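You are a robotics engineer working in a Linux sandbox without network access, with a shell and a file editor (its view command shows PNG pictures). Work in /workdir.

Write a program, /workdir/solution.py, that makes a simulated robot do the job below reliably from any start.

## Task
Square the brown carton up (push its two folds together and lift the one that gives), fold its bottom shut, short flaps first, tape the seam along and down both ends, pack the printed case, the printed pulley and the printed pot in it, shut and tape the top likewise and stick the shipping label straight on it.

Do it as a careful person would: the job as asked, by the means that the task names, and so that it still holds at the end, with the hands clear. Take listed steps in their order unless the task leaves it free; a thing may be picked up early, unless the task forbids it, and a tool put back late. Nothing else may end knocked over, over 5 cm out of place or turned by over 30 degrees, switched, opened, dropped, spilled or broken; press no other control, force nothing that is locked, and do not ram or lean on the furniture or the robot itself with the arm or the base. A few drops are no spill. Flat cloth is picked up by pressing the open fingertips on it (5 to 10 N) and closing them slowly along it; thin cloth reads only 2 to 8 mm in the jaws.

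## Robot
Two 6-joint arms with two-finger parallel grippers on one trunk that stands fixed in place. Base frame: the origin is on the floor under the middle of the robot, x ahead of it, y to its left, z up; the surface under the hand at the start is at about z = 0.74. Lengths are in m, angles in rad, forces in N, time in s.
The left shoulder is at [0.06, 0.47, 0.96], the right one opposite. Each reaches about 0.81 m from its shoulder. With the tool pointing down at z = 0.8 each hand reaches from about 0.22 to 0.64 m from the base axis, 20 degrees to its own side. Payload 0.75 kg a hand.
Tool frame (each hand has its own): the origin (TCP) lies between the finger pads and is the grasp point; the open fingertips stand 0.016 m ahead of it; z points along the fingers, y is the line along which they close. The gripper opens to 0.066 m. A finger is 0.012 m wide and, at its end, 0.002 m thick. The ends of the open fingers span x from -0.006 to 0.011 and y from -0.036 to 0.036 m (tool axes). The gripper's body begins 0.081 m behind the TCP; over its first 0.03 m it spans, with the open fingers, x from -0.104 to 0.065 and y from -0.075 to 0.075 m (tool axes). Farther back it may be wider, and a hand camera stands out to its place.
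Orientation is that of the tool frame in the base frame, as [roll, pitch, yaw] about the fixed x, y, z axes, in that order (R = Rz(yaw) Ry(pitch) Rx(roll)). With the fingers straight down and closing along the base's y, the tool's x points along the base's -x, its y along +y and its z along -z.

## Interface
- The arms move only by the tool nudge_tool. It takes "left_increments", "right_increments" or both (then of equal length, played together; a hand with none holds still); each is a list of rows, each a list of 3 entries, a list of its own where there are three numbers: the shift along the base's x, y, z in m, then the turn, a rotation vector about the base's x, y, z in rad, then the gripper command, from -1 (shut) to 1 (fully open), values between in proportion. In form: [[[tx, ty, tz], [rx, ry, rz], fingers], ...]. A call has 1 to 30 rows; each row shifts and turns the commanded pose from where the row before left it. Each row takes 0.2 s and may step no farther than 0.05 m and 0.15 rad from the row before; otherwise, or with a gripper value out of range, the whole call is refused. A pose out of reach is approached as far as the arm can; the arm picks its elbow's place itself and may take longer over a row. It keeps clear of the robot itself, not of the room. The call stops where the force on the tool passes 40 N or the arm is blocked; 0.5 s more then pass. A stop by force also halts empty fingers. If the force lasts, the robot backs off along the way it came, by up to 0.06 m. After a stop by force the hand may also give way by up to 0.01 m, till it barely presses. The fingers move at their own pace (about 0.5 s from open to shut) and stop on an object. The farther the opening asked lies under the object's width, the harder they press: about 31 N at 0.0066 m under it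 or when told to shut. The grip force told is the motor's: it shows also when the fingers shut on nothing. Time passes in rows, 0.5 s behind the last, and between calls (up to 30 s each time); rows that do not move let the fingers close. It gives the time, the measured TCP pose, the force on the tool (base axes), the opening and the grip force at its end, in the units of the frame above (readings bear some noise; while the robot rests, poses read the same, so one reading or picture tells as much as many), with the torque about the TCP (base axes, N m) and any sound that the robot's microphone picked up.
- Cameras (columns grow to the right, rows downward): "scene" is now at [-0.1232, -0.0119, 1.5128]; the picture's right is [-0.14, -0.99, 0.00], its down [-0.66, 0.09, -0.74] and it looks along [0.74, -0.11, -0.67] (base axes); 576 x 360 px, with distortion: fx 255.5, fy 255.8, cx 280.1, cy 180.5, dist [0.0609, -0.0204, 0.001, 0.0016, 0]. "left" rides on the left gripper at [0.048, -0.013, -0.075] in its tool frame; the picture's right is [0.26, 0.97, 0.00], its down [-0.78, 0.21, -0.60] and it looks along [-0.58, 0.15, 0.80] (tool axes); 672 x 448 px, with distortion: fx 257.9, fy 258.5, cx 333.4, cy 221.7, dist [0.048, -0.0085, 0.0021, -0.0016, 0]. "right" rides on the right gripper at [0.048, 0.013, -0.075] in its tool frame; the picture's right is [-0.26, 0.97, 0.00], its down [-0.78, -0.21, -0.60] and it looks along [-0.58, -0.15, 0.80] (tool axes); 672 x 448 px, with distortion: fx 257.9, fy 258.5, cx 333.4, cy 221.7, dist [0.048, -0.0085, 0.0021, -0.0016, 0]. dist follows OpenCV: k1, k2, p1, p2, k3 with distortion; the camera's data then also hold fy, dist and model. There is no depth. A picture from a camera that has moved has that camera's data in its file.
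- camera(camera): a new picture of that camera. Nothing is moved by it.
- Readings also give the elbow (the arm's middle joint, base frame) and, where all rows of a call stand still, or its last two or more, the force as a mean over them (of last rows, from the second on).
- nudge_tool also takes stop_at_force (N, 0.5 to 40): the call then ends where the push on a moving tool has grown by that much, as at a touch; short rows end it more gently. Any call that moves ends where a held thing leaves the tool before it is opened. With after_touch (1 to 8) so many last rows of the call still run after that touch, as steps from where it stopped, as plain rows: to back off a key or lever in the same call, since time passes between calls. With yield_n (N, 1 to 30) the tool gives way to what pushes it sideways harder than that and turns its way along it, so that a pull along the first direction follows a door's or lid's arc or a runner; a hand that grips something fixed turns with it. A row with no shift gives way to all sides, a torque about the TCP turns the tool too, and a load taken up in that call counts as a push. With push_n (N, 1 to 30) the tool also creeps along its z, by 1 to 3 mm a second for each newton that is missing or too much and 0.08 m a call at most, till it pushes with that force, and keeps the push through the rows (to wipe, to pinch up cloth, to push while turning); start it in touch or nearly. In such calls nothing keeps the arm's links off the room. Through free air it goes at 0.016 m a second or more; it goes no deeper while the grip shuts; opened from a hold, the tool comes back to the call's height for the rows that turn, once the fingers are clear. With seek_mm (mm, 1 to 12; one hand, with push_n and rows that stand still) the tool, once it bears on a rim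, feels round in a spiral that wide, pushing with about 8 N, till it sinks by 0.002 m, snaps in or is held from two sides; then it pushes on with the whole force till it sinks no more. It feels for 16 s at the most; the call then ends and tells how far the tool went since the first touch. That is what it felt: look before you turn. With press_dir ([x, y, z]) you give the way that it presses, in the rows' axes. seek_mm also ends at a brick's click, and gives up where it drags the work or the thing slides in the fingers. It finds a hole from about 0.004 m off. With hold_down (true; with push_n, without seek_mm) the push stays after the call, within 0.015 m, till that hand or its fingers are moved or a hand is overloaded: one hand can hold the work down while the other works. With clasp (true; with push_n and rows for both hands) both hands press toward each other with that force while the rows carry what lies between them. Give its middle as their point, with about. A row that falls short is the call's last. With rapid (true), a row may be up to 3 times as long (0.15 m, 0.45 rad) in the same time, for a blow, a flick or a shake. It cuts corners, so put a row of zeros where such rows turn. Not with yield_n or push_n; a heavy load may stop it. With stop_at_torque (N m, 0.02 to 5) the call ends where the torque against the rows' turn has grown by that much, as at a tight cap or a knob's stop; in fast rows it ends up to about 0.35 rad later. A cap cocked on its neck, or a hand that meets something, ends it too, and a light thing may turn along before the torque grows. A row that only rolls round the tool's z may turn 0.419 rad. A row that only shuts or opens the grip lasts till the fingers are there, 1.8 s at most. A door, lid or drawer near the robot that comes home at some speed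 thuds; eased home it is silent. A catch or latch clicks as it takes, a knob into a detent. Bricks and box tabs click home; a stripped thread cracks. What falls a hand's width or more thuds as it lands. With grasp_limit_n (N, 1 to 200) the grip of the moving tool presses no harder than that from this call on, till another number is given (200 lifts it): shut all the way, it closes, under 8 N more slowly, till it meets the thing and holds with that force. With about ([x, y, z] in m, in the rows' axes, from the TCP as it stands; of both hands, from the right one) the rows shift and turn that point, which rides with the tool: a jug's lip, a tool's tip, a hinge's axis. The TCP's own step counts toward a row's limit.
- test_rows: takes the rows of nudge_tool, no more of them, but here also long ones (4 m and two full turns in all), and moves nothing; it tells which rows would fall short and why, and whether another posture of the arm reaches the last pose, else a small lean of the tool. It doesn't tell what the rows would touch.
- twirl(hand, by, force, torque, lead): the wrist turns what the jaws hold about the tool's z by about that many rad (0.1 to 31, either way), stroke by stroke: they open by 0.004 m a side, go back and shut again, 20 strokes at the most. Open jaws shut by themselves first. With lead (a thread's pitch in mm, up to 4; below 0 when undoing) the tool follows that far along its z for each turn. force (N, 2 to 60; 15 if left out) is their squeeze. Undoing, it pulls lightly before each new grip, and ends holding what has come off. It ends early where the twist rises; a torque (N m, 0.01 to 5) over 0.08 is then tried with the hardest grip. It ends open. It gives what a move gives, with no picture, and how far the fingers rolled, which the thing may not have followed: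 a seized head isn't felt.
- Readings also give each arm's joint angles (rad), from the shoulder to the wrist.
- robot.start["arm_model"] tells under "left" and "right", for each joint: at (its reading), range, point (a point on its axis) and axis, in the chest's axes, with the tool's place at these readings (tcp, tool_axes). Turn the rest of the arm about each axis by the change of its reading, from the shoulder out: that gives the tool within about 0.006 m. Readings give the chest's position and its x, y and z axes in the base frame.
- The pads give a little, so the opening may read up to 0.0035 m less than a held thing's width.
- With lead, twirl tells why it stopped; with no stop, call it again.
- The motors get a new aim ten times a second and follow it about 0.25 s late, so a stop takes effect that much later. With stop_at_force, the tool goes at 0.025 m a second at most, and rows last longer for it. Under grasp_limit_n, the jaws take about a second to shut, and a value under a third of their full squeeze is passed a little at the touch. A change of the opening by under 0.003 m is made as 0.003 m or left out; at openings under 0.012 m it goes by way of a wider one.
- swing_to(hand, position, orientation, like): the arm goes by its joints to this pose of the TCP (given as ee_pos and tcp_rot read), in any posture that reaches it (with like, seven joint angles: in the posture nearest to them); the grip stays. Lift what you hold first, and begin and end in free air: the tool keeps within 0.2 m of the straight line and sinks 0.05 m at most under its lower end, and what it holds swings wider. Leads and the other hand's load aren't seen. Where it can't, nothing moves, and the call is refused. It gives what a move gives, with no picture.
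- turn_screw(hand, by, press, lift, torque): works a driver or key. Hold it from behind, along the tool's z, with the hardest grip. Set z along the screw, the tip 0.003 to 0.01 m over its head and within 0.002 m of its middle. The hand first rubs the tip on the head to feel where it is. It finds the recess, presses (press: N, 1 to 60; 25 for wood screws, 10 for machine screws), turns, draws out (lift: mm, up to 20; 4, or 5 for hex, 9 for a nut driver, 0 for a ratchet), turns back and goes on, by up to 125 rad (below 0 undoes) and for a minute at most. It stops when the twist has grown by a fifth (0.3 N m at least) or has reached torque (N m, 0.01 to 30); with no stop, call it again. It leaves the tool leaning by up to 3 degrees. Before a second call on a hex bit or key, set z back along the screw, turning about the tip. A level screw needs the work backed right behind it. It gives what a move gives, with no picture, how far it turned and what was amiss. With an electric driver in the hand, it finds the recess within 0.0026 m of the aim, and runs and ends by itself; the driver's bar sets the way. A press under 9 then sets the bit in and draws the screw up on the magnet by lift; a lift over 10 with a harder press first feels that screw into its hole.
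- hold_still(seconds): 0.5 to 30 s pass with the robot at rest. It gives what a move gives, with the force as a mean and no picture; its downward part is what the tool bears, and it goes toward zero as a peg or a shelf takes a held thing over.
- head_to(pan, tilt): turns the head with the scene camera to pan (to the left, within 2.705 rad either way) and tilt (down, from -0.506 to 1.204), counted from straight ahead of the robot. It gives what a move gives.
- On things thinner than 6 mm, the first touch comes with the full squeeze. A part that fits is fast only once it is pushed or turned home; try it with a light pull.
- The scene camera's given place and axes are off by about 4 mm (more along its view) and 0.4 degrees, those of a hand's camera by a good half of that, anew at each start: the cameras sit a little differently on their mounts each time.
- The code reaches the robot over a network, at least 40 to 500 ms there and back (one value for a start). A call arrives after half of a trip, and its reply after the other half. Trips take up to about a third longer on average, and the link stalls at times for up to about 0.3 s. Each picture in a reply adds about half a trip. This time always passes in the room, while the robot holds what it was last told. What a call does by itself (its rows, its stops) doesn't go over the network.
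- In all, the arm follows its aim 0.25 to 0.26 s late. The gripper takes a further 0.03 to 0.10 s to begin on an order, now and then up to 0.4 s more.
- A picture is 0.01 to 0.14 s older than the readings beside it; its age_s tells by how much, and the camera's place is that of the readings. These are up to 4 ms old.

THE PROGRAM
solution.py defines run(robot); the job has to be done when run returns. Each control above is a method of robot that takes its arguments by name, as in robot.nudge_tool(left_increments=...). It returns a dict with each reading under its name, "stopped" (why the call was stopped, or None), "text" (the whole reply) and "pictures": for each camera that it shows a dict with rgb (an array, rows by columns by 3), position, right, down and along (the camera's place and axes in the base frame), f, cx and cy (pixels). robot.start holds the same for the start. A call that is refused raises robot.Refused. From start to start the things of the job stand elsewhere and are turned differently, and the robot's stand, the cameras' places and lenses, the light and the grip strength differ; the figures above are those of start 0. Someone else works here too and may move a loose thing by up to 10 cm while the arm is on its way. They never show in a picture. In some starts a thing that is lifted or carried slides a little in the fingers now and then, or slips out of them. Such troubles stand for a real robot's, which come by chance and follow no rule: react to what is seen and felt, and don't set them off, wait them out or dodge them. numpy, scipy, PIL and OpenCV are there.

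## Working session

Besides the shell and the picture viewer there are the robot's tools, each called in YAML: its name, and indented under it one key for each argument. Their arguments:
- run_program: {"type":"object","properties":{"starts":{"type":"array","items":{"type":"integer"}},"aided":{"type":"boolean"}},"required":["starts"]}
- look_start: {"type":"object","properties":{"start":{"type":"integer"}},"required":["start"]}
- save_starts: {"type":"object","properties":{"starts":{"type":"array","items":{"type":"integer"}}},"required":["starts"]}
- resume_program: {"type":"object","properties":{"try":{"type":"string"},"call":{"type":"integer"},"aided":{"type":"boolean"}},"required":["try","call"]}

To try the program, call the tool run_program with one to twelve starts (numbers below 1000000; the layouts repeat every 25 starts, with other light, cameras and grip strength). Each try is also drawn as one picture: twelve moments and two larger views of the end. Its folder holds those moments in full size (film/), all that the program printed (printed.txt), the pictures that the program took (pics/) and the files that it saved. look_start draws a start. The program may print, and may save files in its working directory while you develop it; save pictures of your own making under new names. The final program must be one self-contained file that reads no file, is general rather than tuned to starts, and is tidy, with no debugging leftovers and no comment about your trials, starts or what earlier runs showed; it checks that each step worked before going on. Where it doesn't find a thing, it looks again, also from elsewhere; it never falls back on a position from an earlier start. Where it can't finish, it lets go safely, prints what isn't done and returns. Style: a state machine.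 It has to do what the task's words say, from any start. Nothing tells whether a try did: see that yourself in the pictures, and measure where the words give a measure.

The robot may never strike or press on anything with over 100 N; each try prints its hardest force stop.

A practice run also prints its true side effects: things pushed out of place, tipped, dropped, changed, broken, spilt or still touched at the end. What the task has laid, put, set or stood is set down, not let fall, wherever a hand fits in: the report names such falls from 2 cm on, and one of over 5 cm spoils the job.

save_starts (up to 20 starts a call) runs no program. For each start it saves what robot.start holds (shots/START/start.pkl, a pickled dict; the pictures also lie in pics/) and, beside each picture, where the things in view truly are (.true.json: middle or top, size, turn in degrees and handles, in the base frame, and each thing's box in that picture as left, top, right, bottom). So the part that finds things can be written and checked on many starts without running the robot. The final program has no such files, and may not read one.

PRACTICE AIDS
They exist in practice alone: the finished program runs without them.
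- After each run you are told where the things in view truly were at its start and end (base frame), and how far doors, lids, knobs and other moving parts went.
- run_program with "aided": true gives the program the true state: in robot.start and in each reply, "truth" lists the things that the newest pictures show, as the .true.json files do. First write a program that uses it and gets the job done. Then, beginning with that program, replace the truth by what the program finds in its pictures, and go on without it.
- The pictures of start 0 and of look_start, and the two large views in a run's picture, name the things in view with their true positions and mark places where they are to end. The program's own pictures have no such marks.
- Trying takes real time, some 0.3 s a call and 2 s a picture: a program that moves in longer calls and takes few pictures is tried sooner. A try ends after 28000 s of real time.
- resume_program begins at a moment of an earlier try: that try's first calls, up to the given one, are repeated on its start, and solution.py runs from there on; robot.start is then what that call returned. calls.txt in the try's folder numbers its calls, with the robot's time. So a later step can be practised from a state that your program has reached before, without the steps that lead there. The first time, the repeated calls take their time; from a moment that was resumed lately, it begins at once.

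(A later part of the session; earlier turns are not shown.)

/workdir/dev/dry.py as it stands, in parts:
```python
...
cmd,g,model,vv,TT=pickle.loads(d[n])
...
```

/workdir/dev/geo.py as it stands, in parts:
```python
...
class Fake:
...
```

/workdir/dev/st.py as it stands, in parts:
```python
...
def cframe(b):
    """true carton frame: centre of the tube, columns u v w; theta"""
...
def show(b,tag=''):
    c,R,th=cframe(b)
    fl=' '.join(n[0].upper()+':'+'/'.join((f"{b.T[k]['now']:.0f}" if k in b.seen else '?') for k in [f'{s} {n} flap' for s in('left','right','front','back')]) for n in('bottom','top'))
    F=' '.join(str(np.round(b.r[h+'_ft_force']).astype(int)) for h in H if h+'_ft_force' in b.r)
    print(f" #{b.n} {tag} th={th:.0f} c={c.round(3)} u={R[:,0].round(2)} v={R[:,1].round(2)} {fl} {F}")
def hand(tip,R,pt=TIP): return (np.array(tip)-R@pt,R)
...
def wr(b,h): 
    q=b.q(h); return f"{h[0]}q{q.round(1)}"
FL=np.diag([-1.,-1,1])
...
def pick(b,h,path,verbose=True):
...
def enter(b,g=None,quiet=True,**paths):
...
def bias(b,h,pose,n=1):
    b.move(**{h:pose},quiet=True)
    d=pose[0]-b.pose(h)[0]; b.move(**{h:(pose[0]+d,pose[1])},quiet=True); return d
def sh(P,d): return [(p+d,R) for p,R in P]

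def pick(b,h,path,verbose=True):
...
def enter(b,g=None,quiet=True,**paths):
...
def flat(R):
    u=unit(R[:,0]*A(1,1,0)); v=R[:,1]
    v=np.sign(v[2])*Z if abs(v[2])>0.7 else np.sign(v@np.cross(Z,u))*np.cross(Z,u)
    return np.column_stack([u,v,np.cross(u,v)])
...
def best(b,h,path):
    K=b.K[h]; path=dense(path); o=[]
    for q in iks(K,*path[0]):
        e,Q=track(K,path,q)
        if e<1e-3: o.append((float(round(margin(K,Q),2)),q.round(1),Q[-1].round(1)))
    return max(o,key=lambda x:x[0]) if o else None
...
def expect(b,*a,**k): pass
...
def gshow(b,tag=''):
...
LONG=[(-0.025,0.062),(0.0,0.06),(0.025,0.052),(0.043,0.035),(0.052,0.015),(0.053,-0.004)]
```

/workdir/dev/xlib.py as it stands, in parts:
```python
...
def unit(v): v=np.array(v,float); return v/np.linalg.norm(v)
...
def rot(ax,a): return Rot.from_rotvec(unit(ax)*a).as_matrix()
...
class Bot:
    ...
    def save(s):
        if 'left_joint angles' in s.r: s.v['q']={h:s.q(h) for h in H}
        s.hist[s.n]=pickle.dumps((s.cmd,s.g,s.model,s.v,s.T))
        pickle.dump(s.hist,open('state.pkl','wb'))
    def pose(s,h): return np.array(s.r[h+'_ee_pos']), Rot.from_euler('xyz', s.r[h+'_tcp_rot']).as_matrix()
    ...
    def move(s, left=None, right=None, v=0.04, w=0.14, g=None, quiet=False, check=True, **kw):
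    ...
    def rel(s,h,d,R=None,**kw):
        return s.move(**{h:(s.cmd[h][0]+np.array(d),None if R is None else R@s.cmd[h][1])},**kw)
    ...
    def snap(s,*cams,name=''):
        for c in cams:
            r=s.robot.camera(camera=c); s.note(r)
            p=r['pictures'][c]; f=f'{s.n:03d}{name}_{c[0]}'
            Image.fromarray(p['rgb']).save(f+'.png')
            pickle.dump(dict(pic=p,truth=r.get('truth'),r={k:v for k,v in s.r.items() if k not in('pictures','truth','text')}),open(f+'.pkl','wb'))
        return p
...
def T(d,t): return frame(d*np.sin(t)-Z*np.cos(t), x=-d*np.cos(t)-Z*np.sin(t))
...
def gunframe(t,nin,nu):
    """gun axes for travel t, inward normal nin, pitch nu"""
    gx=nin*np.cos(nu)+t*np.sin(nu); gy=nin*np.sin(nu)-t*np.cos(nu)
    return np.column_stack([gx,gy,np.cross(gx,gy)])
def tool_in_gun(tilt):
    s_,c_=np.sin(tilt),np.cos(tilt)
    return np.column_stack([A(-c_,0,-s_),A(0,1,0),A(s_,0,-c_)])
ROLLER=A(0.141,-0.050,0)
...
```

View /tmp/m.png

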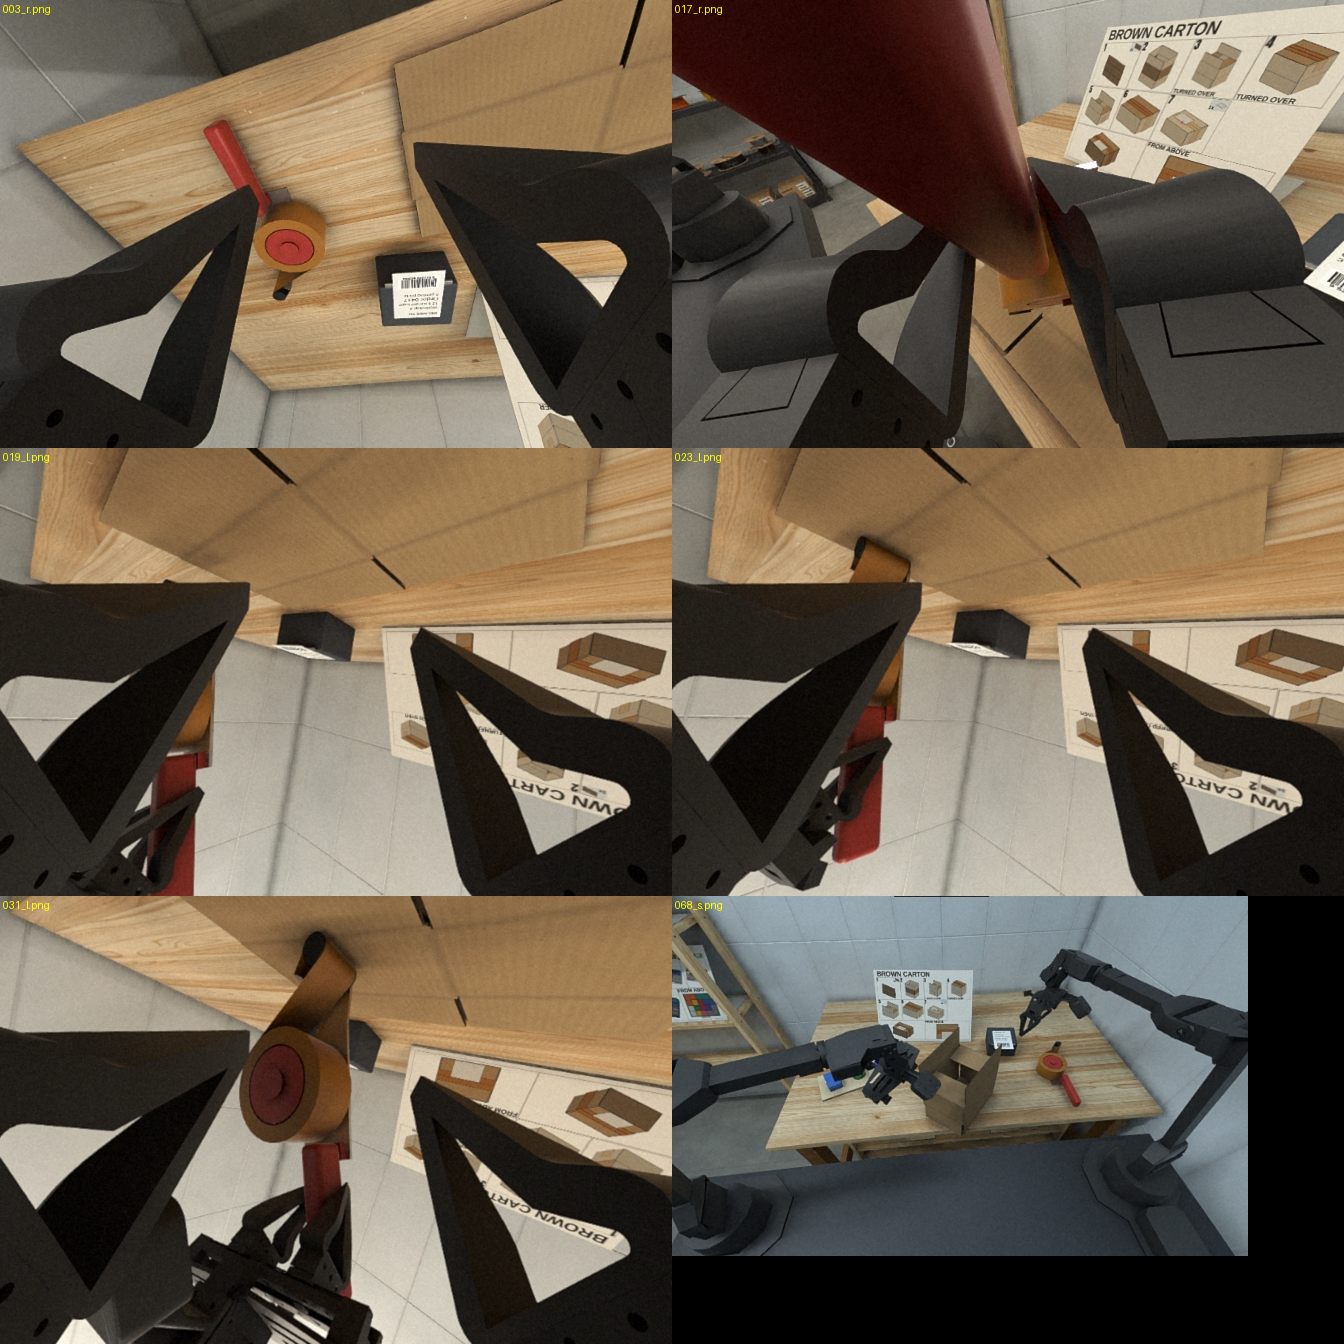

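```bash
cd /workdir; cat >> dev/st.py <<'EOF'
def gunpose(roller,t,lean,tilt=rad(90),side=0.0,grip=-0.094,fl=False):
    G=rot(t,side)@gunframe(t,-Z,-lean); R=G@tool_in_gun(tilt)
    return (roller+G@(A(grip,-0.016,0)-ROLLER),R@FL if fl else R)
def az(a): return A(np.cos(a),np.sin(a),0)
EOF
cat > /tmp/k1.py <<'EOF'
exec(open('/workdir/dev/st.py').read()); exec(open('/workdir/dev/geo.py').read())
b=Fake()
for cx,cy in ((0.42,-0.03),(0.40,-0.08),(0.45,-0.1)):
  for a in (55,70,85):
    top=A(cx,cy,0.92); t=-az(rad(a)); o=f'{cx},{cy} az{a}: '
    for tilt in (70,90):
      for l0 in (15,25,35):
        P=[gunpose(top+x*t+z*Z,t,rad(l),rad(tilt)) for x,z,l in ((-0.14,-0.05,l0),(-0.126,0.012,l0),(0,0.012,35),(0.126,0.012,45),(0.126,-0.06,45),(0.126,-0.06,15))]
        r=best(b,'right',P); o+=f' T{tilt}l{l0}:{r[0] if r else None}'
    print(o, r[1:] if r else '')
EOF
OMP_NUM_THREADS=1 python3 /tmp/k1.py
```

```text
0.42,-0.03 az55:  T70l15:None T70l25:None T70l35:0.01 T90l15:None T90l25:None T90l35:0.14 (array([0.9, 0.5, 0.9, 0.1, 1.1, 1.5]), array([0.8, 0. , 1.5, 0. , 1.4, 1.5]))
0.42,-0.03 az70:  T70l15:None T70l25:None T70l35:None T90l15:None T90l25:None T90l35:0.07 (array([0.8, 0.5, 0.9, 0.2, 1.2, 1.2]), array([0.7, 0.1, 1.4, 0.1, 1.5, 1.1]))
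0.42,-0.03 az85:  T70l15:None T70l25:None T70l35:None T90l15:None T90l25:None T90l35:-0.16 (array([0.8, 0.6, 0.8, 0.4, 1.3, 0.9]), array([0.6, 0.2, 1.2, 0.2, 1.6, 0.7]))
0.4,-0.08 az55:  T70l15:None T70l25:None T70l35:0.45 T90l15:None T90l25:None T90l35:0.53 (array([0.8, 0.3, 1.3, 0.1, 1. , 1.4]), array([ 0.8, -0.1,  1.6,  0. ,  1.4,  1.4]))
0.4,-0.08 az70:  T70l15:None T70l25:None T70l35:0.25 T90l15:None T90l25:None T90l35:0.49 (array([0.8, 0.3, 1.2, 0.3, 1.1, 1.1]), array([ 0.6, -0.1,  1.6,  0.1,  1.4,  1. ]))
0.4,-0.08 az85:  T70l15:None T70l25:None T70l35:-0.11 T90l15:None T90l25:None T90l35:0.4 (array([0.7, 0.3, 1.2, 0.4, 1.2, 0.8]), array([0.5, 0. , 1.4, 0.2, 1.5, 0.6]))
0.45,-0.1 az55:  T70l15:None T70l25:None T70l35:0.23 T90l15:None T90l25:None T90l35:0.39 (array([0.7, 0.4, 1.1, 0.2, 1.1, 1.3]), array([ 0.6, -0.1,  1.6,  0.1,  1.4,  1.2]))
0.45,-0.1 az70:  T70l15:None T70l25:None T70l35:-0.15 T90l15:None T90l25:None T90l35:0.32 (array([0.7, 0.4, 1.1, 0.3, 1.2, 1. ]), array([0.5, 0. , 1.4, 0.2, 1.5, 0.9]))
0.45,-0.1 az85:  T70l15:None T70l25:None T70l35:None T90l15:None T90l25:None T90l35:0.17 (array([0.6, 0.4, 1. , 0.5, 1.3, 0.7]), array([0.4, 0.2, 1.3, 0.2, 1.6, 0.5]))
```

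```bash
cd /workdir; cat > /tmp/k1.py <<'EOF'
exec(open('/workdir/dev/st.py').read()); exec(open('/workdir/dev/geo.py').read())
b=Fake()
import sys
for cx,cy in ((0.41,-0.05),):
  for tilt,grip,fl in ((41,-0.06,False),(65,-0.06,True),(65,-0.094,False),(90,-0.094,False)):
    for l0 in (15,30):
      o=f'T{tilt} fl{fl} l{l0}: '
      for a in (140,160,180,200,220,240):
        top=A(cx,cy,0.92); t=az(rad(a))
        P=[gunpose(top+x*t+z*Z,t,rad(l),rad(tilt),0,grip,fl) for x,z,l in ((-0.14,-0.05,l0),(-0.126,0.012,l0),(0,0.012,35),(0.126,0.012,45),(0.126,-0.06,45),(0.126,-0.06,20))]
        r=best(b,'right',P); o+=f' {a}:{r[0] if r else None}'
      print(o,flush=True)
EOF
OMP_NUM_THREADS=1 python3 /tmp/k1.py
```

```text
T41 flFalse l15:  140:None 160:None 180:None 200:None 220:None 240:None
T41 flFalse l30:  140:0.34 160:None 180:None 200:0.25 220:-0.03 240:None
T65 flTrue l15:  140:None 160:-0.35 180:None 200:None 220:None 240:None
T65 flTrue l30:  140:None 160:0.46 180:0.43 200:0.3 220:0.01 240:None
T65 flFalse l15:  140:None 160:None 180:None 200:None 220:None 240:None
T65 flFalse l30:  140:None 160:0.24 180:None 200:0.03 220:-0.04 240:None
T90 flFalse l15:  140:None 160:None 180:None 200:None 220:None 240:None
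T90 flFalse l30:  140:None 160:None 180:None 200:None 220:None 240:None
```

```bash
cd /workdir; cat > solution.py <<'EOF'
exec(open('/workdir/dev/st.py').read())
def run(robot):
    b=Bot(robot,('040_start26',68))
    c,R,th=b.v['cf']; R=flat(R); u=R[:,0]; n=np.cross(Z,u); expect(b,c,R,(90,90,0,0))
    top=c*A(1,1,0)+0.9165*Z; sg={'left':1,'right':-1}
    RT={'left':T(unit(0.8*u-0.6*n),rad(40)),'right':T(n,rad(28))}
    Q={h:[hand(top+sg[h]*(0.075-d)*n+z*Z,RT[h]) for d,z in LONG] for h in H}
    b.move(left=(b.cmd['left'][0]+0.1*n,None),right=(b.cmd['right'][0]-0.08*n,None),quiet=True)
    enter(b,g={'left':-0.9,'right':1},**{h:sh(Q[h][:1],0.05*Z+0.02*sg[h]*n)+Q[h] for h in H}); print(wr(b,'left'),wr(b,'right'))
    b.move(**{h:sh(Q[h][:1],0.01*sg[h]*n) for h in H},quiet=True); D={h:b.cmd[h][0]-b.pose(h)[0] for h in H}
    expect(b,c,R,(90,90,90,90))
    for i in (slice(0,2),slice(2,4),slice(4,6)):
        b.move(**{h:sh(Q[h][i],D[h]) for h in H},v=0.012,quiet=True); b.snap('scene'); show(b)
    b.move(**{h:sh(Q[h][4:1:-1],D[h]+0.01*Z) for h in H},v=0.012,quiet=True); show(b)
    b.move(left=(b.cmd['left'][0]+0.07*Z+0.05*n-0.12*u,None),right=(b.cmd['right'][0]+0.07*Z-0.1*n,None),g={'left':1},quiet=True); b.snap('scene'); show(b)
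    c,R,th=cframe(b); R=flat(R); u=R[:,0]; top=c*A(1,1,0)+0.92*Z; expect(b,c,R,(90,90,45,45))
    G=b.T['red tape gun']; a=rad(G['yaw']); d=A(np.cos(a),np.sin(a),0); p=A(*G['handles'][0])+0.035*d; p[2]=0.766; Rg=T(d,rad(0))
    Rh=T(u,rad(35)); hold=[hand(top-0.085*u+z*Z,Rh) for z in (0.10,0.06,-0.015)]
    enter(b,left=hold,right=[(p+0.15*Z,Rg),(p,Rg)]); print(wr(b,'left'),wr(b,'right'))
    dl=bias(b,'left',hold[1]); expect(b,c,R,(90,90,90,90)); b.move(left=sh(hold[2:],dl),v=0.012); b.snap('scene'); show(b,'held')
    dr=bias(b,'right',(p+0.045*Z,Rg)); b.move(right=(p+dr,Rg),v=0.012); b.move(g={'right':-1})
    b.rel('right',0.03*Z,v=0.01,quiet=True); b.rel('right',0.17*Z,v=0.02,quiet=True); b.snap('right'); gshow(b)
    t=-u; P=[gunpose(top+x*t+z*Z,t,rad(l),rad(41),0,-0.06) for x,z,l in ((-0.17,0.01,35),(-0.15,-0.04,32),(-0.126,0.012,32),(0,0.012,35),(0.126,0.012,45),(0.126,-0.06,45))]
    print(best(b,'right',P))
    q=pick(b,'right',P); b.swing('right',*P[0],q); print(wr(b,'right')); b.snap('scene','right','left'); gshow(b)
EOF
OMP_NUM_THREADS=1 python3 dev/dry.py 040_start26 68
```

```text
lq[ 0.7  0.5  1.   0.4  1.  -0.7] rq[ 0.8 -0.2  1.9  0.   0.9 -0.1]
 # 73 
      near: r.block|o.blk:2 l.block|o.blk:7
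 # 74 
      near: l.block|o.blk:-14 r.block|o.blk:-12 l.t+|KBF:-2 l.t-|KBF:-2 r.t+|FBF:-2 r.t-|FBF:-2 r.t+|LBF:-2 r.t-|RBF:-2 l.f+|KBF:6 l.f-|LBF:11 l.f-|KBF:6 l.t-|LBF:11 r.f+|FBF:12 r.f-|FBF:12
 # 75 
      near: l.t+|KBF:-2 l.t-|KBF:-2 l.block|o.blk:-9 r.t+|LBF:3 r.t+|FBF:-1 r.t-|RBF:3 r.t-|FBF:-1 r.block|o.blk:-11
 # 76 
 # 77 
lq[ 1.2  0.4  1.3 -0.3  1.   0.6] rq[-0.1  0.1  1.9  0.   1.1 -0. ]
      near: l.t+|KBF:9 l.t-|FBF:9
      near: l.t+|KBF:9 l.t-|FBF:9
      near: l.t+|LBF:-2 l.t+|KBF:-2 l.t-|LBF:-2 l.t-|FBF:-2 l.f+|LW:9 l.f+|LBF:6 l.f+|KBF:6 l.t+|LW:5 l.f-|LW:9 l.f-|LBF:6 l.f-|FBF:6 l.t-|LW:5
#81 l [ 0.327 -0.027  0.92 ] e[0. 0. 0.] a[-0.  0. -0.] F[0. 0. 0.] w0.066 0
 # 81 held
      near: r.t+|table:10 r.t-|table:10
#84 r [ 0.428 -0.493  0.766] e[-0.  0. -0.] a[-0. -0.  0.] F[0. 0. 0.] w0.066 0
      near: r.t+|table:10 r.t-|table:10
#85 r [ 0.428 -0.493  0.766] e[-0.  0. -0.] a[-0. -0.  0.] F[0. 0. 0.] w0.0 0
 # 87 
(0.47, array([ 0.8,  0. ,  1.7,  2.5, -0.6,  0. ]), array([ 1.6,  0.5,  1.4,  2. , -1.2,  0.8]))
  pick right m=0.47 q=[ 0.8  0.   1.7  2.5 -0.6  0. ]->[ 1.6  0.5  1.4  2.  -1.2  0.8]
#88 swing r e[-0. -0. -0.] a[0. 0. 0.] q[ 0.82  0.02  1.68  2.5  -0.57  0.03] 
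rq[ 0.8  0.   1.7  2.5 -0.6  0. ]
 # 88 
```

```bash
cd /workdir; sed -i "s/Q={h:\[hand(top+sg\[h\]\*(0.075-d)\*n+z\*Z,RT\[h\])/Q={h:[hand(top+sg[h]*(0.075-d)*n+z*Z-sg[h]*0.045*u,RT[h])/" solution.py; OMP_NUM_THREADS=1 python3 dev/dry.py 040_start26 68 | head -12
```

```text
lq[ 0.7  0.4  1.3  0.5  0.9 -0.8] rq[ 0.7 -0.2  1.9  0.1  0.9 -0.3]
 # 73 
 # 74 
      near: l.t+|LBF:-1 l.t+|KBF:-2 l.t-|LBF:-1 l.t-|KBF:-2 r.t+|FBF:-2 r.t-|FBF:-2 r.t-|RBF:-2 l.f+|LBF:10 l.f+|KBF:6 l.f-|LBF:10 l.f-|KBF:6 r.f+|FBF:12 r.f-|FBF:12
 # 75 
      near: l.t+|LBF:2 l.t+|KBF:-2 l.t-|LBF:2 l.t-|KBF:-2 r.t+|FBF:-1 r.t-|RBF:3 r.t-|FBF:-1
 # 76 
 # 77 
lq[ 1.2  0.4  1.3 -0.3  1.   0.6] rq[-0.1  0.1  1.9  0.   1.1 -0. ]
      near: l.t+|KBF:9 l.t-|FBF:9
      near: l.t+|KBF:9 l.t-|FBF:9
      near: l.t+|LBF:-2 l.t+|KBF:-2 l.t-|LBF:-2 l.t-|FBF:-2 l.f+|LW:9 l.f+|LBF:6 l.f+|KBF:6 l.t+|LW:5 l.f-|LW:9 l.f-|LBF:6 l.f-|FBF:6 l.t-|LW:5
```

resume_program:
  try: "runs/040_start26"
  call: 68
  aided: true

```text
start 26: the program ran to its end; ended at 153 s after 29 calls; force stops 0; side effects: carton back bottom is still touched; pc gun is still touched; picture: runs/041_start26/film.png
truly, at the start (base frame, m): brown carton middle [0.452, -0.015, 0.742], turned -88.0 degrees; printed case middle [0.542, 0.395, 0.763], turned -153.0 degrees; brown carton inside top [0.407, -0.016, 0.818], turned -88.0 degrees; printed pulley middle [0.576, 0.306, 0.764], turned -159.0 degrees; printed pot middle [0.609, 0.218, 0.769], turned -159.0 degrees; shipping label middle [0.654, -0.294, 0.815], turned -97.0 degrees; brown carton front bottom flap middle [0.363, -0.018, 0.742], turned to 0.0 degrees (shut 90.0, open 0.0); brown carton left bottom flap middle [0.366, 0.017, 0.748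], turned to 0.0 degrees (shut 90.0, open 0.0); brown carton back bottom flap middle [0.368, -0.168, 0.751], turned to 0.0 degrees (shut 90.0, open 0.0); brown carton left wall middle [0.451, 0.02, 0.748], turned to 2.0 degrees (shut 90.0, open 0.0); brown carton back wall middle [0.457, -0.165, 0.751], turned to 178.0 degrees (shut 90.0, open 0.0); brown carton left top flap middle [0.535, 0.023, 0.748], turned to 0.0 degrees (shut 90.0, open 0.0); brown carton front top flap middle [0.541, -0.012, 0.742], turned to 0.0 degrees (shut 90.0, open 0.0); brown carton back top flap middle [0.546, -0.162, 0.751], turned to 0.0 degrees (shut 90.0, open 0.0); parts board middle [0.576, 0.306, 0.744], turned -159.0 degrees
truly, at the end (base frame, m): brown carton middle [0.432, -0.082, 0.866], turned -13.0 degrees; printed case middle [0.542, 0.395, 0.763], turned -153.0 degrees; brown carton inside top [0.45, -0.007, 0.911], turned -13.0 degrees; printed pulley middle [0.576, 0.306, 0.764], turned -159.0 degrees; printed pot middle [0.609, 0.218, 0.769], turned -159.0 degrees; shipping label middle [0.654, -0.294, 0.815], turned -97.0 degrees; brown carton left bottom flap middle [0.381, 0.007, 0.912], turned to 92.2 degrees (shut 90.0, open 0.0); brown carton left wall middle [0.344, 0.018, 0.866], turned to 87.4 degrees (shut 90.0, open 0.0); red tape gun middle [0.578, -0.035, 1.023], turned -25.0 degrees; brown carton back bottom flap middle [0.465, 0.029, 0.917], turned to 90.4 degrees (shut 90.0, open 0.0); brown carton front bottom flap middle [0.433, -0.079, 0.955], turned to 4.6 degrees (shut 90.0, open 0.0); brown carton back wall middle [0.473, 0.066, 0.866], turned to 92.6 degrees (shut 90.0, open 0.0); brown carton right bottom flap middle [0.525, -0.023, 0.911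], turned to 93.2 degrees (shut 90.0, open 0.0); brown carton left top flap middle [0.344, 0.018, 0.781], turned to 0.0 degrees (shut 90.0, open 0.0); brown carton front top flap middle [0.433, -0.08, 0.778], turned to 2.2 degrees (shut 90.0, open 0.0); brown carton right wall middle [0.562, -0.033, 0.866], turned to 87.4 degrees (shut 90.0, open 0.0)
truly, parts that move: brown carton front bottom flap turns from 90 (shut) to 0 (open) degrees: 0 at the start, -1.5 to 13.7 on the way, 4.6 at the end; brown carton left bottom flap turns from 90 (shut) to 0 (open) degrees: 0 at the start, -3.6 to 172 on the way, 92.2 at the end; brown carton back bottom flap turns from 90 (shut) to 0 (open) degrees: 0 at the start, -2.2 to 90.4 on the way, 90.4 at the end; brown carton left wall turns from 90 (shut) to 0 (open) degrees: 2 at the start, 2 to 91.3 on the way, 87.4 at the end; brown carton back wall turns from 90 (shut) to 0 (open) degrees: 178 at the start, 88.7 to 178 on the way, 92.6 at the end; brown carton left top flap turns from 90 (shut) to 0 (open) degrees: 0 at the start, 0 to 0 on the way, 0 at the end; brown carton front top flap turns from 90 (shut) to 0 (open) degrees: 0 at the start, -1.9 to 2.2 on the way, 2.2 at the end; brown carton back top flap turns from 90 (shut) to 0 (open) degrees: 0 at the start, -0.2 to 3.7 on the way, -0.2 at the end
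lq[ 0.7  0.4  1.3  0.5  1.  -0.8] rq[ 0.7 -0.2  1.9  0.1  1.  -0.2]
 #74  th=87 c=[ 0.403 -0.083  0.866] u=[ 0.83 -0.55 -0.  ] v=[-0.  0. -1.] B:92/93/2/2 T:0/?/1/1 [-6  8  1] [-7 -9 -2]
 #76  th=87 c=[ 0.431 -0.055  0.866] u=[ 0.97 -0.26 -0.  ] v=[-0.  0. -1.] B:92/93/14/59 T:0/?/-0/2 [3 5 7] [ -8 -13   4]
 #78  th=88 c=[ 0.432 -0.026  0.866] u=[ 0.99 -0.15  0.  ] v=[ 0.  0. -1.] B:92/93/7/88 T:0/-0/?/4 [2 0 8] [ 2 -1  7]
 #79  th=87 c=[ 0.441 -0.018  0.866] u=[ 0.98 -0.17  0.  ] v=[ 0.  0. -1.] B:92/93/5/58 T:0/-0/?/2 [-2  0 -4] [ 8  7 -1]
 #81  th=88 c=[ 0.453 -0.004  0.866] u=[ 0.97 -0.23 -0.  ] v=[-0.  0. -1.] B:92/93/5/43 T:0/?/-1/2 [ 5 -8  1] [7 6 2]
lq[ 1.1  0.4  1.3 -0.5  1.2  1. ] rq[-0.1  0.1  1.9 -0.   1.1 -0. ]
#85 l [0.364 0.01  0.939] e[-1. -5. 17.] a[-1. -1. -1.] F[-3. -4. 21.] w0.0661 0.1
 #86 held th=87 c=[ 0.452 -0.007  0.866] u=[ 0.97 -0.22 -0.  ] v=[-0.  0. -1.] B:92/93/5/90 T:0/?/2/-0 [-3 -4 21] [-7  0  0]
#89 r [ 0.43  -0.493  0.768] e[ 2. -0. 17.] a[-1. -0.  1.] F[2. 0. 4.] w0.0661 0.1
#90 r [ 0.43  -0.493  0.767] e[ 2. -0. 16.] a[-1. -0.  1.] F[-1.  1.  5.] w0.0221 31.7
 #93  roller t,n,z=[-246.  491. -102.] lean=50 side=50 yaw=-39 tilt=37 grip=[-62. -15.  -3.] c=[ 0.452 -0.008  0.866] y=-13 92/93/5/90 [-4 -1 19] [  0  -1 -10] 
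None
  pick right m=-1.16 q=[0.7 0.5 1.1 0.2 0.6 2.1]->[ 1.5  0.2  1.8 -1.3  0.6  3.1]
#94 swing r e[  3.   1. -44.] a[-3.  4. -0.] q[0.71 0.5  1.07 0.24 0.66 2.12] 
rq[0.7 0.5 1.1 0.2 0.7 2.1]
 #97  roller t,n,z=[-160.   16.  -43.] lean=32 side=7 yaw=0 tilt=38 grip=[-63. -12.   2.] c=[ 0.452 -0.008  0.866] y=-13 92/93/5/90 [-4  0 20] [-1 -2 -8]
```

View /workdir/runs/041_start26/film.png

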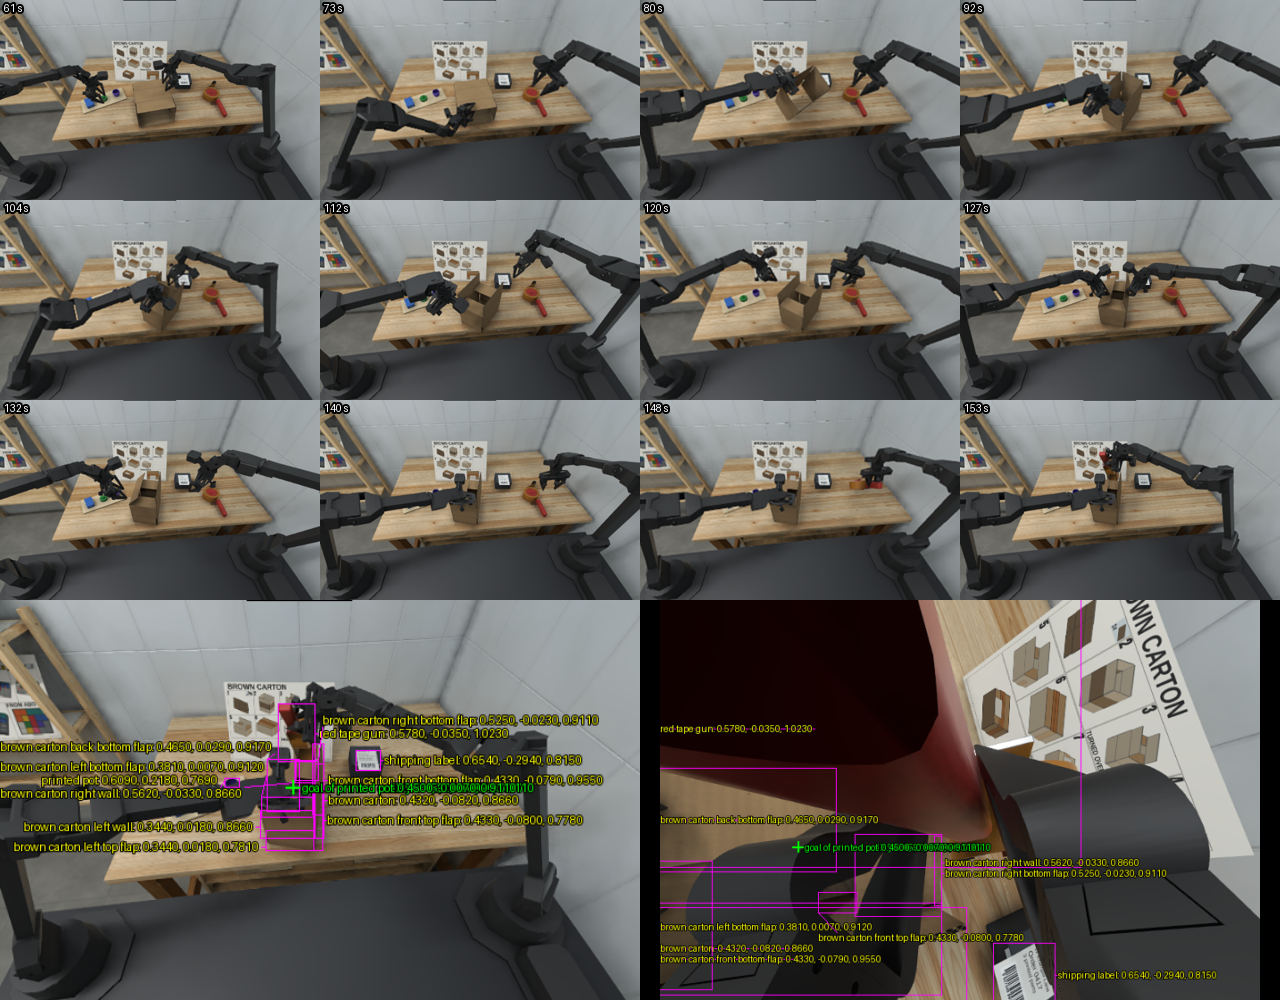

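```bash
cd /workdir; cat > solution.py <<'EOF'
exec(open('/workdir/dev/st.py').read())
def run(robot):
    b=Bot(robot,('040_start26',68))
    c,R,th=b.v['cf']; R=flat(R); u=R[:,0]; n=np.cross(Z,u); expect(b,c,R,(90,90,0,0))
    top=c*A(1,1,0)+0.9165*Z
    RL=T(u,rad(40)); RR=T(n,rad(35))
    L=lambda d,z,uu=-0.075: hand(top+uu*u+(0.0768-d)*n+z*Z,RL)
    Q=[hand(top-(0.075-d)*n+z*Z+0.04*u,RR) for d,z in LONG[:4]+[(0.042,0.012),(0.04,-0.012)]]
    b.move(left=(b.cmd['left'][0]+0.05*Z,None),right=(b.cmd['right'][0]-0.08*n,None),quiet=True)
    enter(b,g={'left':1,'right':-0.9},left=[L(0,0.12),L(0,0.05)],right=sh(Q[:1],0.05*Z-0.02*n)+Q); print(wr(b,'left'),wr(b,'right'))
    DL=bias(b,'left',L(0,0.105)); b.move(left=sh([L(0,0.05)],DL),v=0.012); b.move(g={'left':-1})
    D=bias(b,'right',sh(Q[:1],-0.01*n)[0])
    expect(b,c,R,(90,90,90,0))
    for i in (slice(0,3),slice(3,6)):
        b.move(right=sh(Q[i],D),v=0.012,quiet=True); b.snap('scene'); show(b)
    b.move(g={'left':1},quiet=True)
    c,R,th=cframe(b); R=flat(R); u=R[:,0]; n=np.cross(Z,u); top=c*A(1,1,0)+0.9165*Z; expect(b,c,R,(90,90,90,90))
    b.move(left=sh([L(0.034+d,z) for d,z in ((0,0.055),(0.022,0.05),(0.038,0.035),(0.043,0.015),(0.043,-0.012))],DL),v=0.012); b.snap('scene'); show(b)
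    b.rel('right',0.08*Z-0.08*n,quiet=True)
    G=b.T['red tape gun']; a=rad(G['yaw']); d=A(np.cos(a),np.sin(a),0); p=A(*G['handles'][0])+0.035*d; p[2]=0.766; Rg=T(d,rad(0))
    enter(b,g={'right':1},right=[(p+0.15*Z,Rg),(p,Rg)]); b.snap('scene'); show(b,'held')
    dr=bias(b,'right',(p+0.045*Z,Rg)); b.move(right=(p+dr,Rg),v=0.012); b.move(g={'right':-1})
    b.rel('right',0.03*Z,v=0.01,quiet=True); b.rel('right',0.27*Z,v=0.02,quiet=True); b.snap('right'); gshow(b)
    t=-u; P=[gunpose(top+x*t+z*Z,t,rad(l),rad(38),0,-0.062) for x,z,l in ((-0.17,0.07,35),(-0.15,-0.04,32),(-0.126,0.012,32),(0,0.012,35),(0.126,0.012,45),(0.126,-0.06,45))]
    q=pick(b,'right',P); b.swing('right',*P[0],q); print(wr(b,'right')); b.snap('scene','right','left'); gshow(b)
EOF
OMP_NUM_THREADS=1 python3 dev/dry.py 040_start26 68
```

```text
lq[ 1.   0.2  1.4 -0.3  0.8  0.5] rq[ 0.7 -0.3  2.   0.2  0.8 -0.3]
#74 l [0.383 0.027 0.981] e[0. 0. 0.] a[-0.  0. -0.] F[0. 0. 0.] w0.066 0
      near: l.f+|KBF:-2 l.t+|KBF:-2 l.f-|KBF:-2 l.t-|KBF:-2
#75 l [0.383 0.027 0.981] e[0. 0. 0.] a[-0.  0. -0.] F[0. 0. 0.] w0.0 0
 # 78 
      near: r.t+|RBF:-1 r.t+|FBF:-2 r.t-|RBF:-1 r.t-|FBF:-2 r.f+|FBF:1 r.f-|FBF:1 r.f+|RBF:5 r.f+|FW:10 r.f-|RBF:5 r.f-|FW:10
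 # 79 
      near: l.t+|LBF:-2 l.t+|KBF:-2 l.t-|LBF:-2 l.t-|FBF:-2 l.f+|LBF:2 l.f+|KBF:-1 l.f-|LBF:2 l.f-|FBF:-1 l.f+|LW:7 l.t+|LW:10 l.f-|LW:7 l.t-|LW:10
#81 l [ 0.334 -0.033  0.919] e[0. 0. 0.] a[-0.  0. -0.] F[0. 0. 0.] w0.066 0
 # 81 
      near: r.t+|RBF:12 r.t+|FBF:8 r.t-|RBF:12 r.t-|FBF:8
 # 83 held
      near: r.t+|table:10 r.t-|table:10
#86 r [ 0.428 -0.493  0.766] e[-0.  0. -0.] a[-0. -0.  0.] F[0. 0. 0.] w0.066 0
      near: r.t+|table:10 r.t-|table:10
#87 r [ 0.428 -0.493  0.766] e[-0.  0. -0.] a[-0. -0.  0.] F[0. 0. 0.] w0.0 0
 # 89 
  pick right m=0.39 q=[ 0.8 -0.   1.5  2.6 -0.7 -0.1]->[ 1.6  0.5  1.4  1.9 -1.1  0.8]
#90 swing r e[ 0. -0.  0.] a[0. 0. 0.] q[ 0.81 -0.01  1.54  2.65 -0.66 -0.14] 
rq[ 0.8 -0.   1.5  2.6 -0.7 -0.1]
 # 90 
```

resume_program:
  try: "runs/040_start26"
  call: 68
  aided: true

```text
start 26: the program crashed; ended at 151 s after 27 calls; force stops 0; side effects: carton back bottom is still touched; pc gun is still touched; picture: runs/042_start26/film.png
truly, at the start (base frame, m): brown carton middle [0.452, -0.015, 0.742], turned -88.0 degrees; printed case middle [0.542, 0.395, 0.763], turned -153.0 degrees; brown carton inside top [0.407, -0.016, 0.818], turned -88.0 degrees; printed pulley middle [0.576, 0.306, 0.764], turned -159.0 degrees; printed pot middle [0.609, 0.218, 0.769], turned -159.0 degrees; shipping label middle [0.654, -0.294, 0.815], turned -97.0 degrees; brown carton front bottom flap middle [0.363, -0.018, 0.742], turned to 0.0 degrees (shut 90.0, open 0.0); brown carton left bottom flap middle [0.366, 0.017, 0.748], turned to 0.0 degrees (shut 90.0, open 0.0); brown carton back bottom flap middle [0.368, -0.168, 0.751], turned to 0.0 degrees (shut 90.0, open 0.0); brown carton left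 wall middle [0.451, 0.02, 0.748], turned to 2.0 degrees (shut 90.0, open 0.0); brown carton back wall middle [0.457, -0.165, 0.751], turned to 178.0 degrees (shut 90.0, open 0.0); brown carton left top flap middle [0.535, 0.023, 0.748], turned to 0.0 degrees (shut 90.0, open 0.0); brown carton front top flap middle [0.541, -0.012, 0.742], turned to 0.0 degrees (shut 90.0, open 0.0); brown carton back top flap middle [0.546, -0.162, 0.751], turned to 0.0 degrees (shut 90.0, open 0.0); parts board middle [0.576, 0.306, 0.744], turned -159.0 degrees
truly, at the end (base frame, m): brown carton middle [0.396, -0.123, 0.866], turned -29.0 degrees; printed case middle [0.542, 0.395, 0.763], turned -153.0 degrees; brown carton inside top [0.433, -0.055, 0.911], turned -29.0 degrees; shipping label middle [0.654, -0.294, 0.815], turned -97.0 degrees; brown carton left bottom flap middle [0.37, -0.023, 0.912], turned to 92.2 degrees (shut 90.0, open 0.0); brown carton back bottom flap middle [0.457, -0.025, 0.917], turned to 90.4 degrees (shut 90.0, open 0.0); brown carton left wall middle [0.337, -0.003, 0.866], turned to 87.4 degrees (shut 90.0, open 0.0); red tape gun middle [0.482, -0.484, 1.005], turned -6.0 degrees; brown carton back wall middle [0.475, 0.009, 0.866], turned to 92.6 degrees (shut 90.0, open 0.0); brown carton front bottom flap middle [0.396, -0.122, 0.955], turned to 1.4 degrees (shut 90.0, open 0.0); brown carton right bottom flap middle [0.501, -0.091, 0.911], turned to 93.3 degrees (shut 90.0, open 0.0); brown carton left top flap middle [0.337, -0.003, 0.781], turned to 0.0 degrees (shut 90.0, open 0.0); brown carton back top flap middle [0.476, 0.01, 0.778], turned to -2.4 degrees (shut 90.0, open 0.0); brown carton front top flap middle [0.396, -0.122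, 0.778], turned to 0.8 degrees (shut 90.0, open 0.0); brown carton right wall middle [0.534, -0.111, 0.866], turned to 87.4 degrees (shut 90.0, open 0.0); brown carton right top flap middle [0.534, -0.111, 0.782], turned to -0.0 degrees (shut 90.0, open 0.0)
truly, parts that move: brown carton front bottom flap turns from 90 (shut) to 0 (open) degrees: 0 at the start, 0 to 4 on the way, 1.4 at the end; brown carton left bottom flap turns from 90 (shut) to 0 (open) degrees: 0 at the start, 0 to 92.4 on the way, 92.2 at the end; brown carton back bottom flap turns from 90 (shut) to 0 (open) degrees: 0 at the start, -1.4 to 90.4 on the way, 90.4 at the end; brown carton left wall turns from 90 (shut) to 0 (open) degrees: 2 at the start, 2 to 91.2 on the way, 87.4 at the end; brown carton back wall turns from 90 (shut) to 0 (open) degrees: 178 at the start, 88.8 to 178 on the way, 92.6 at the end; brown carton left top flap turns from 90 (shut) to 0 (open) degrees: 0 at the start, 0 to 0 on the way, 0 at the end; brown carton front top flap turns from 90 (shut) to 0 (open) degrees: 0 at the start, -3.4 to 1.4 on the way, 0.8 at the end; brown carton back top flap turns from 90 (shut) to 0 (open) degrees: 0 at the start, -2.4 to 1.4 on the way, -2.4 at the end
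lq[ 1.   0.2  1.4 -0.3  0.8  0.5] rq[ 0.7 -0.2  2.   0.1  0.8 -0.3]
#74 l [0.382 0.028 0.981] e[-1.  0. -3.] a[1. 1. 0.] F[-0. -1.  5.] w0.0658 0.1
#75 l [0.382 0.028 0.98 ] e[-1. -0. -4.] a[1. 0. 0.] F[ 0. -2.  5.] w0.0025 32.2
 #79  th=87 c=[ 0.413 -0.073  0.872] u=[ 0.83 -0.56 -0.  ] v=[-0.04 -0.06 -1.  ] B:92/93/4/3 T:0/?/1/1 [2 0 3] [-7 -9  1]
 #81  th=87 c=[ 0.437 -0.055  0.866] u=[ 0.88 -0.48  0.  ] v=[-0.   -0.01 -1.  ] B:92/93/2/4 T:0/-0/-1/? [5 7 4] [ -6 -10  18]
#83 l [ 0.376 -0.01   0.94 ] e[ 9.  1. 18.] a[-1. -2. -0.] F[-1.  4. 20.] w0.0661 1.1
 #84  th=87 c=[ 0.438 -0.052  0.867] u=[ 0.88 -0.48  0.  ] v=[ 0.  0. -1.] B:92/93/2/90 T:0/-0/-3/1 [-1  4 20] [-2 -6 13]
 #87 held th=87 c=[ 0.436 -0.056  0.867] u=[ 0.88 -0.48  0.  ] v=[-0. -0. -1.] B:92/93/2/90 T:0/-0/0/-2 [ 1  1 18] [-8  0 -2]
#90 r [ 0.429 -0.492  0.767] e[ 2.  2. 16.] a[-1. -0.  1.] F[2. 1. 4.] w0.0658 0.1
#91 r [ 0.428 -0.492  0.765] e[ 1.  2. 14.] a[-1. -0.  1.] F[4. 0. 7.] w0.0218 31.6
 #94  roller t,n,z=[-366.  355.   -3.] lean=47 side=49 yaw=-33 tilt=38 grip=[-63. -15.  -6.] c=[ 0.436 -0.057  0.867] y=-29 92/93/2/90 [ 0  2 17] [  2   0 -10] 
  pick right m=0.02 q=[ 0.7  0.2  1.3  3.  -0.6 -0.6]->[ 1.5  0.4  1.6  1.9 -0.9  0.8]
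Traceback (most recent call last):
  File "solution.py", line 25, in run
    q=pick(b,'right',P); b.swing('right',*P[0],q); print(wr(b,'right')); b.snap('scene','right','left'); gshow(b)
                         ~~~~~~~^^^^^^^^^^^^^^^^^
  File "<string>", line 130, in _swing
Refused: it found no way there; nothing moved
```

```bash
cd /workdir; cat > dev/crop.py <<'EOF'
#!/usr/bin/env python3
"""crop.py out cols scale l t r b files..."""
import sys
from PIL import Image, ImageDraw
out,cols,scale=sys.argv[1],int(sys.argv[2]),float(sys.argv[3]); box=tuple(map(int,sys.argv[4:8]))
ims=[]
for f in sys.argv[8:]:
    im=Image.open(f).convert('RGB').crop(box); im=im.resize((int(im.width*scale),int(im.height*scale)),Image.LANCZOS)
    ImageDraw.Draw(im).text((3,3),f.split('/')[-1],fill=(255,255,0)); ims.append(im)
w,h=ims[0].size; W=Image.new('RGB',(w*cols,h*((len(ims)+cols-1)//cols)))
for k,i in enumerate(ims): W.paste(i,(w*(k%cols),h*(k//cols)))
W.save(out)
EOF
ls runs/042_start26/*.png; cat runs/042_start26/calls.txt | tail -30 | cut -c1-200; python3 dev/crop.py /tmp/m.png 3 2.6 220 100 390 250 runs/041_start26/074_s.png runs/041_start26/076_s.png runs/041_start26/078_s.png runs/042_start26/079_s.png runs/042_start26/081_s.png runs/042_start26/084_s.png
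```

```text
runs/042_start26/079_s.png
runs/042_start26/081_s.png
runs/042_start26/084_s.png
runs/042_start26/087_s.png
runs/042_start26/094_r.png
runs/042_start26/film.png
65 108.5 s nudge_tool
66 110.4 s nudge_tool
67 111.8 s nudge_tool
68 111.8 s camera
69 112.9 s nudge_tool
70 119.8 s nudge_tool
71 122.6 s nudge_tool
72 123.6 s nudge_tool
73 124.4 s nudge_tool
74 126.0 s nudge_tool
75 127.2 s nudge_tool
76 128.1 s nudge_tool
77 128.9 s nudge_tool
78 130.9 s nudge_tool
79 131.1 s camera
80 133.4 s nudge_tool
81 133.5 s camera
82 134.8 s nudge_tool
83 137.4 s nudge_tool
84 137.5 s camera
85 138.8 s nudge_tool
86 141.5 s nudge_tool
87 141.6 s camera
88 143.0 s nudge_tool
89 143.8 s nudge_tool
90 145.1 s nudge_tool
91 146.3 s nudge_tool
92 147.5 s nudge_tool
93 150.9 s nudge_tool
94 151.0 s camera
```

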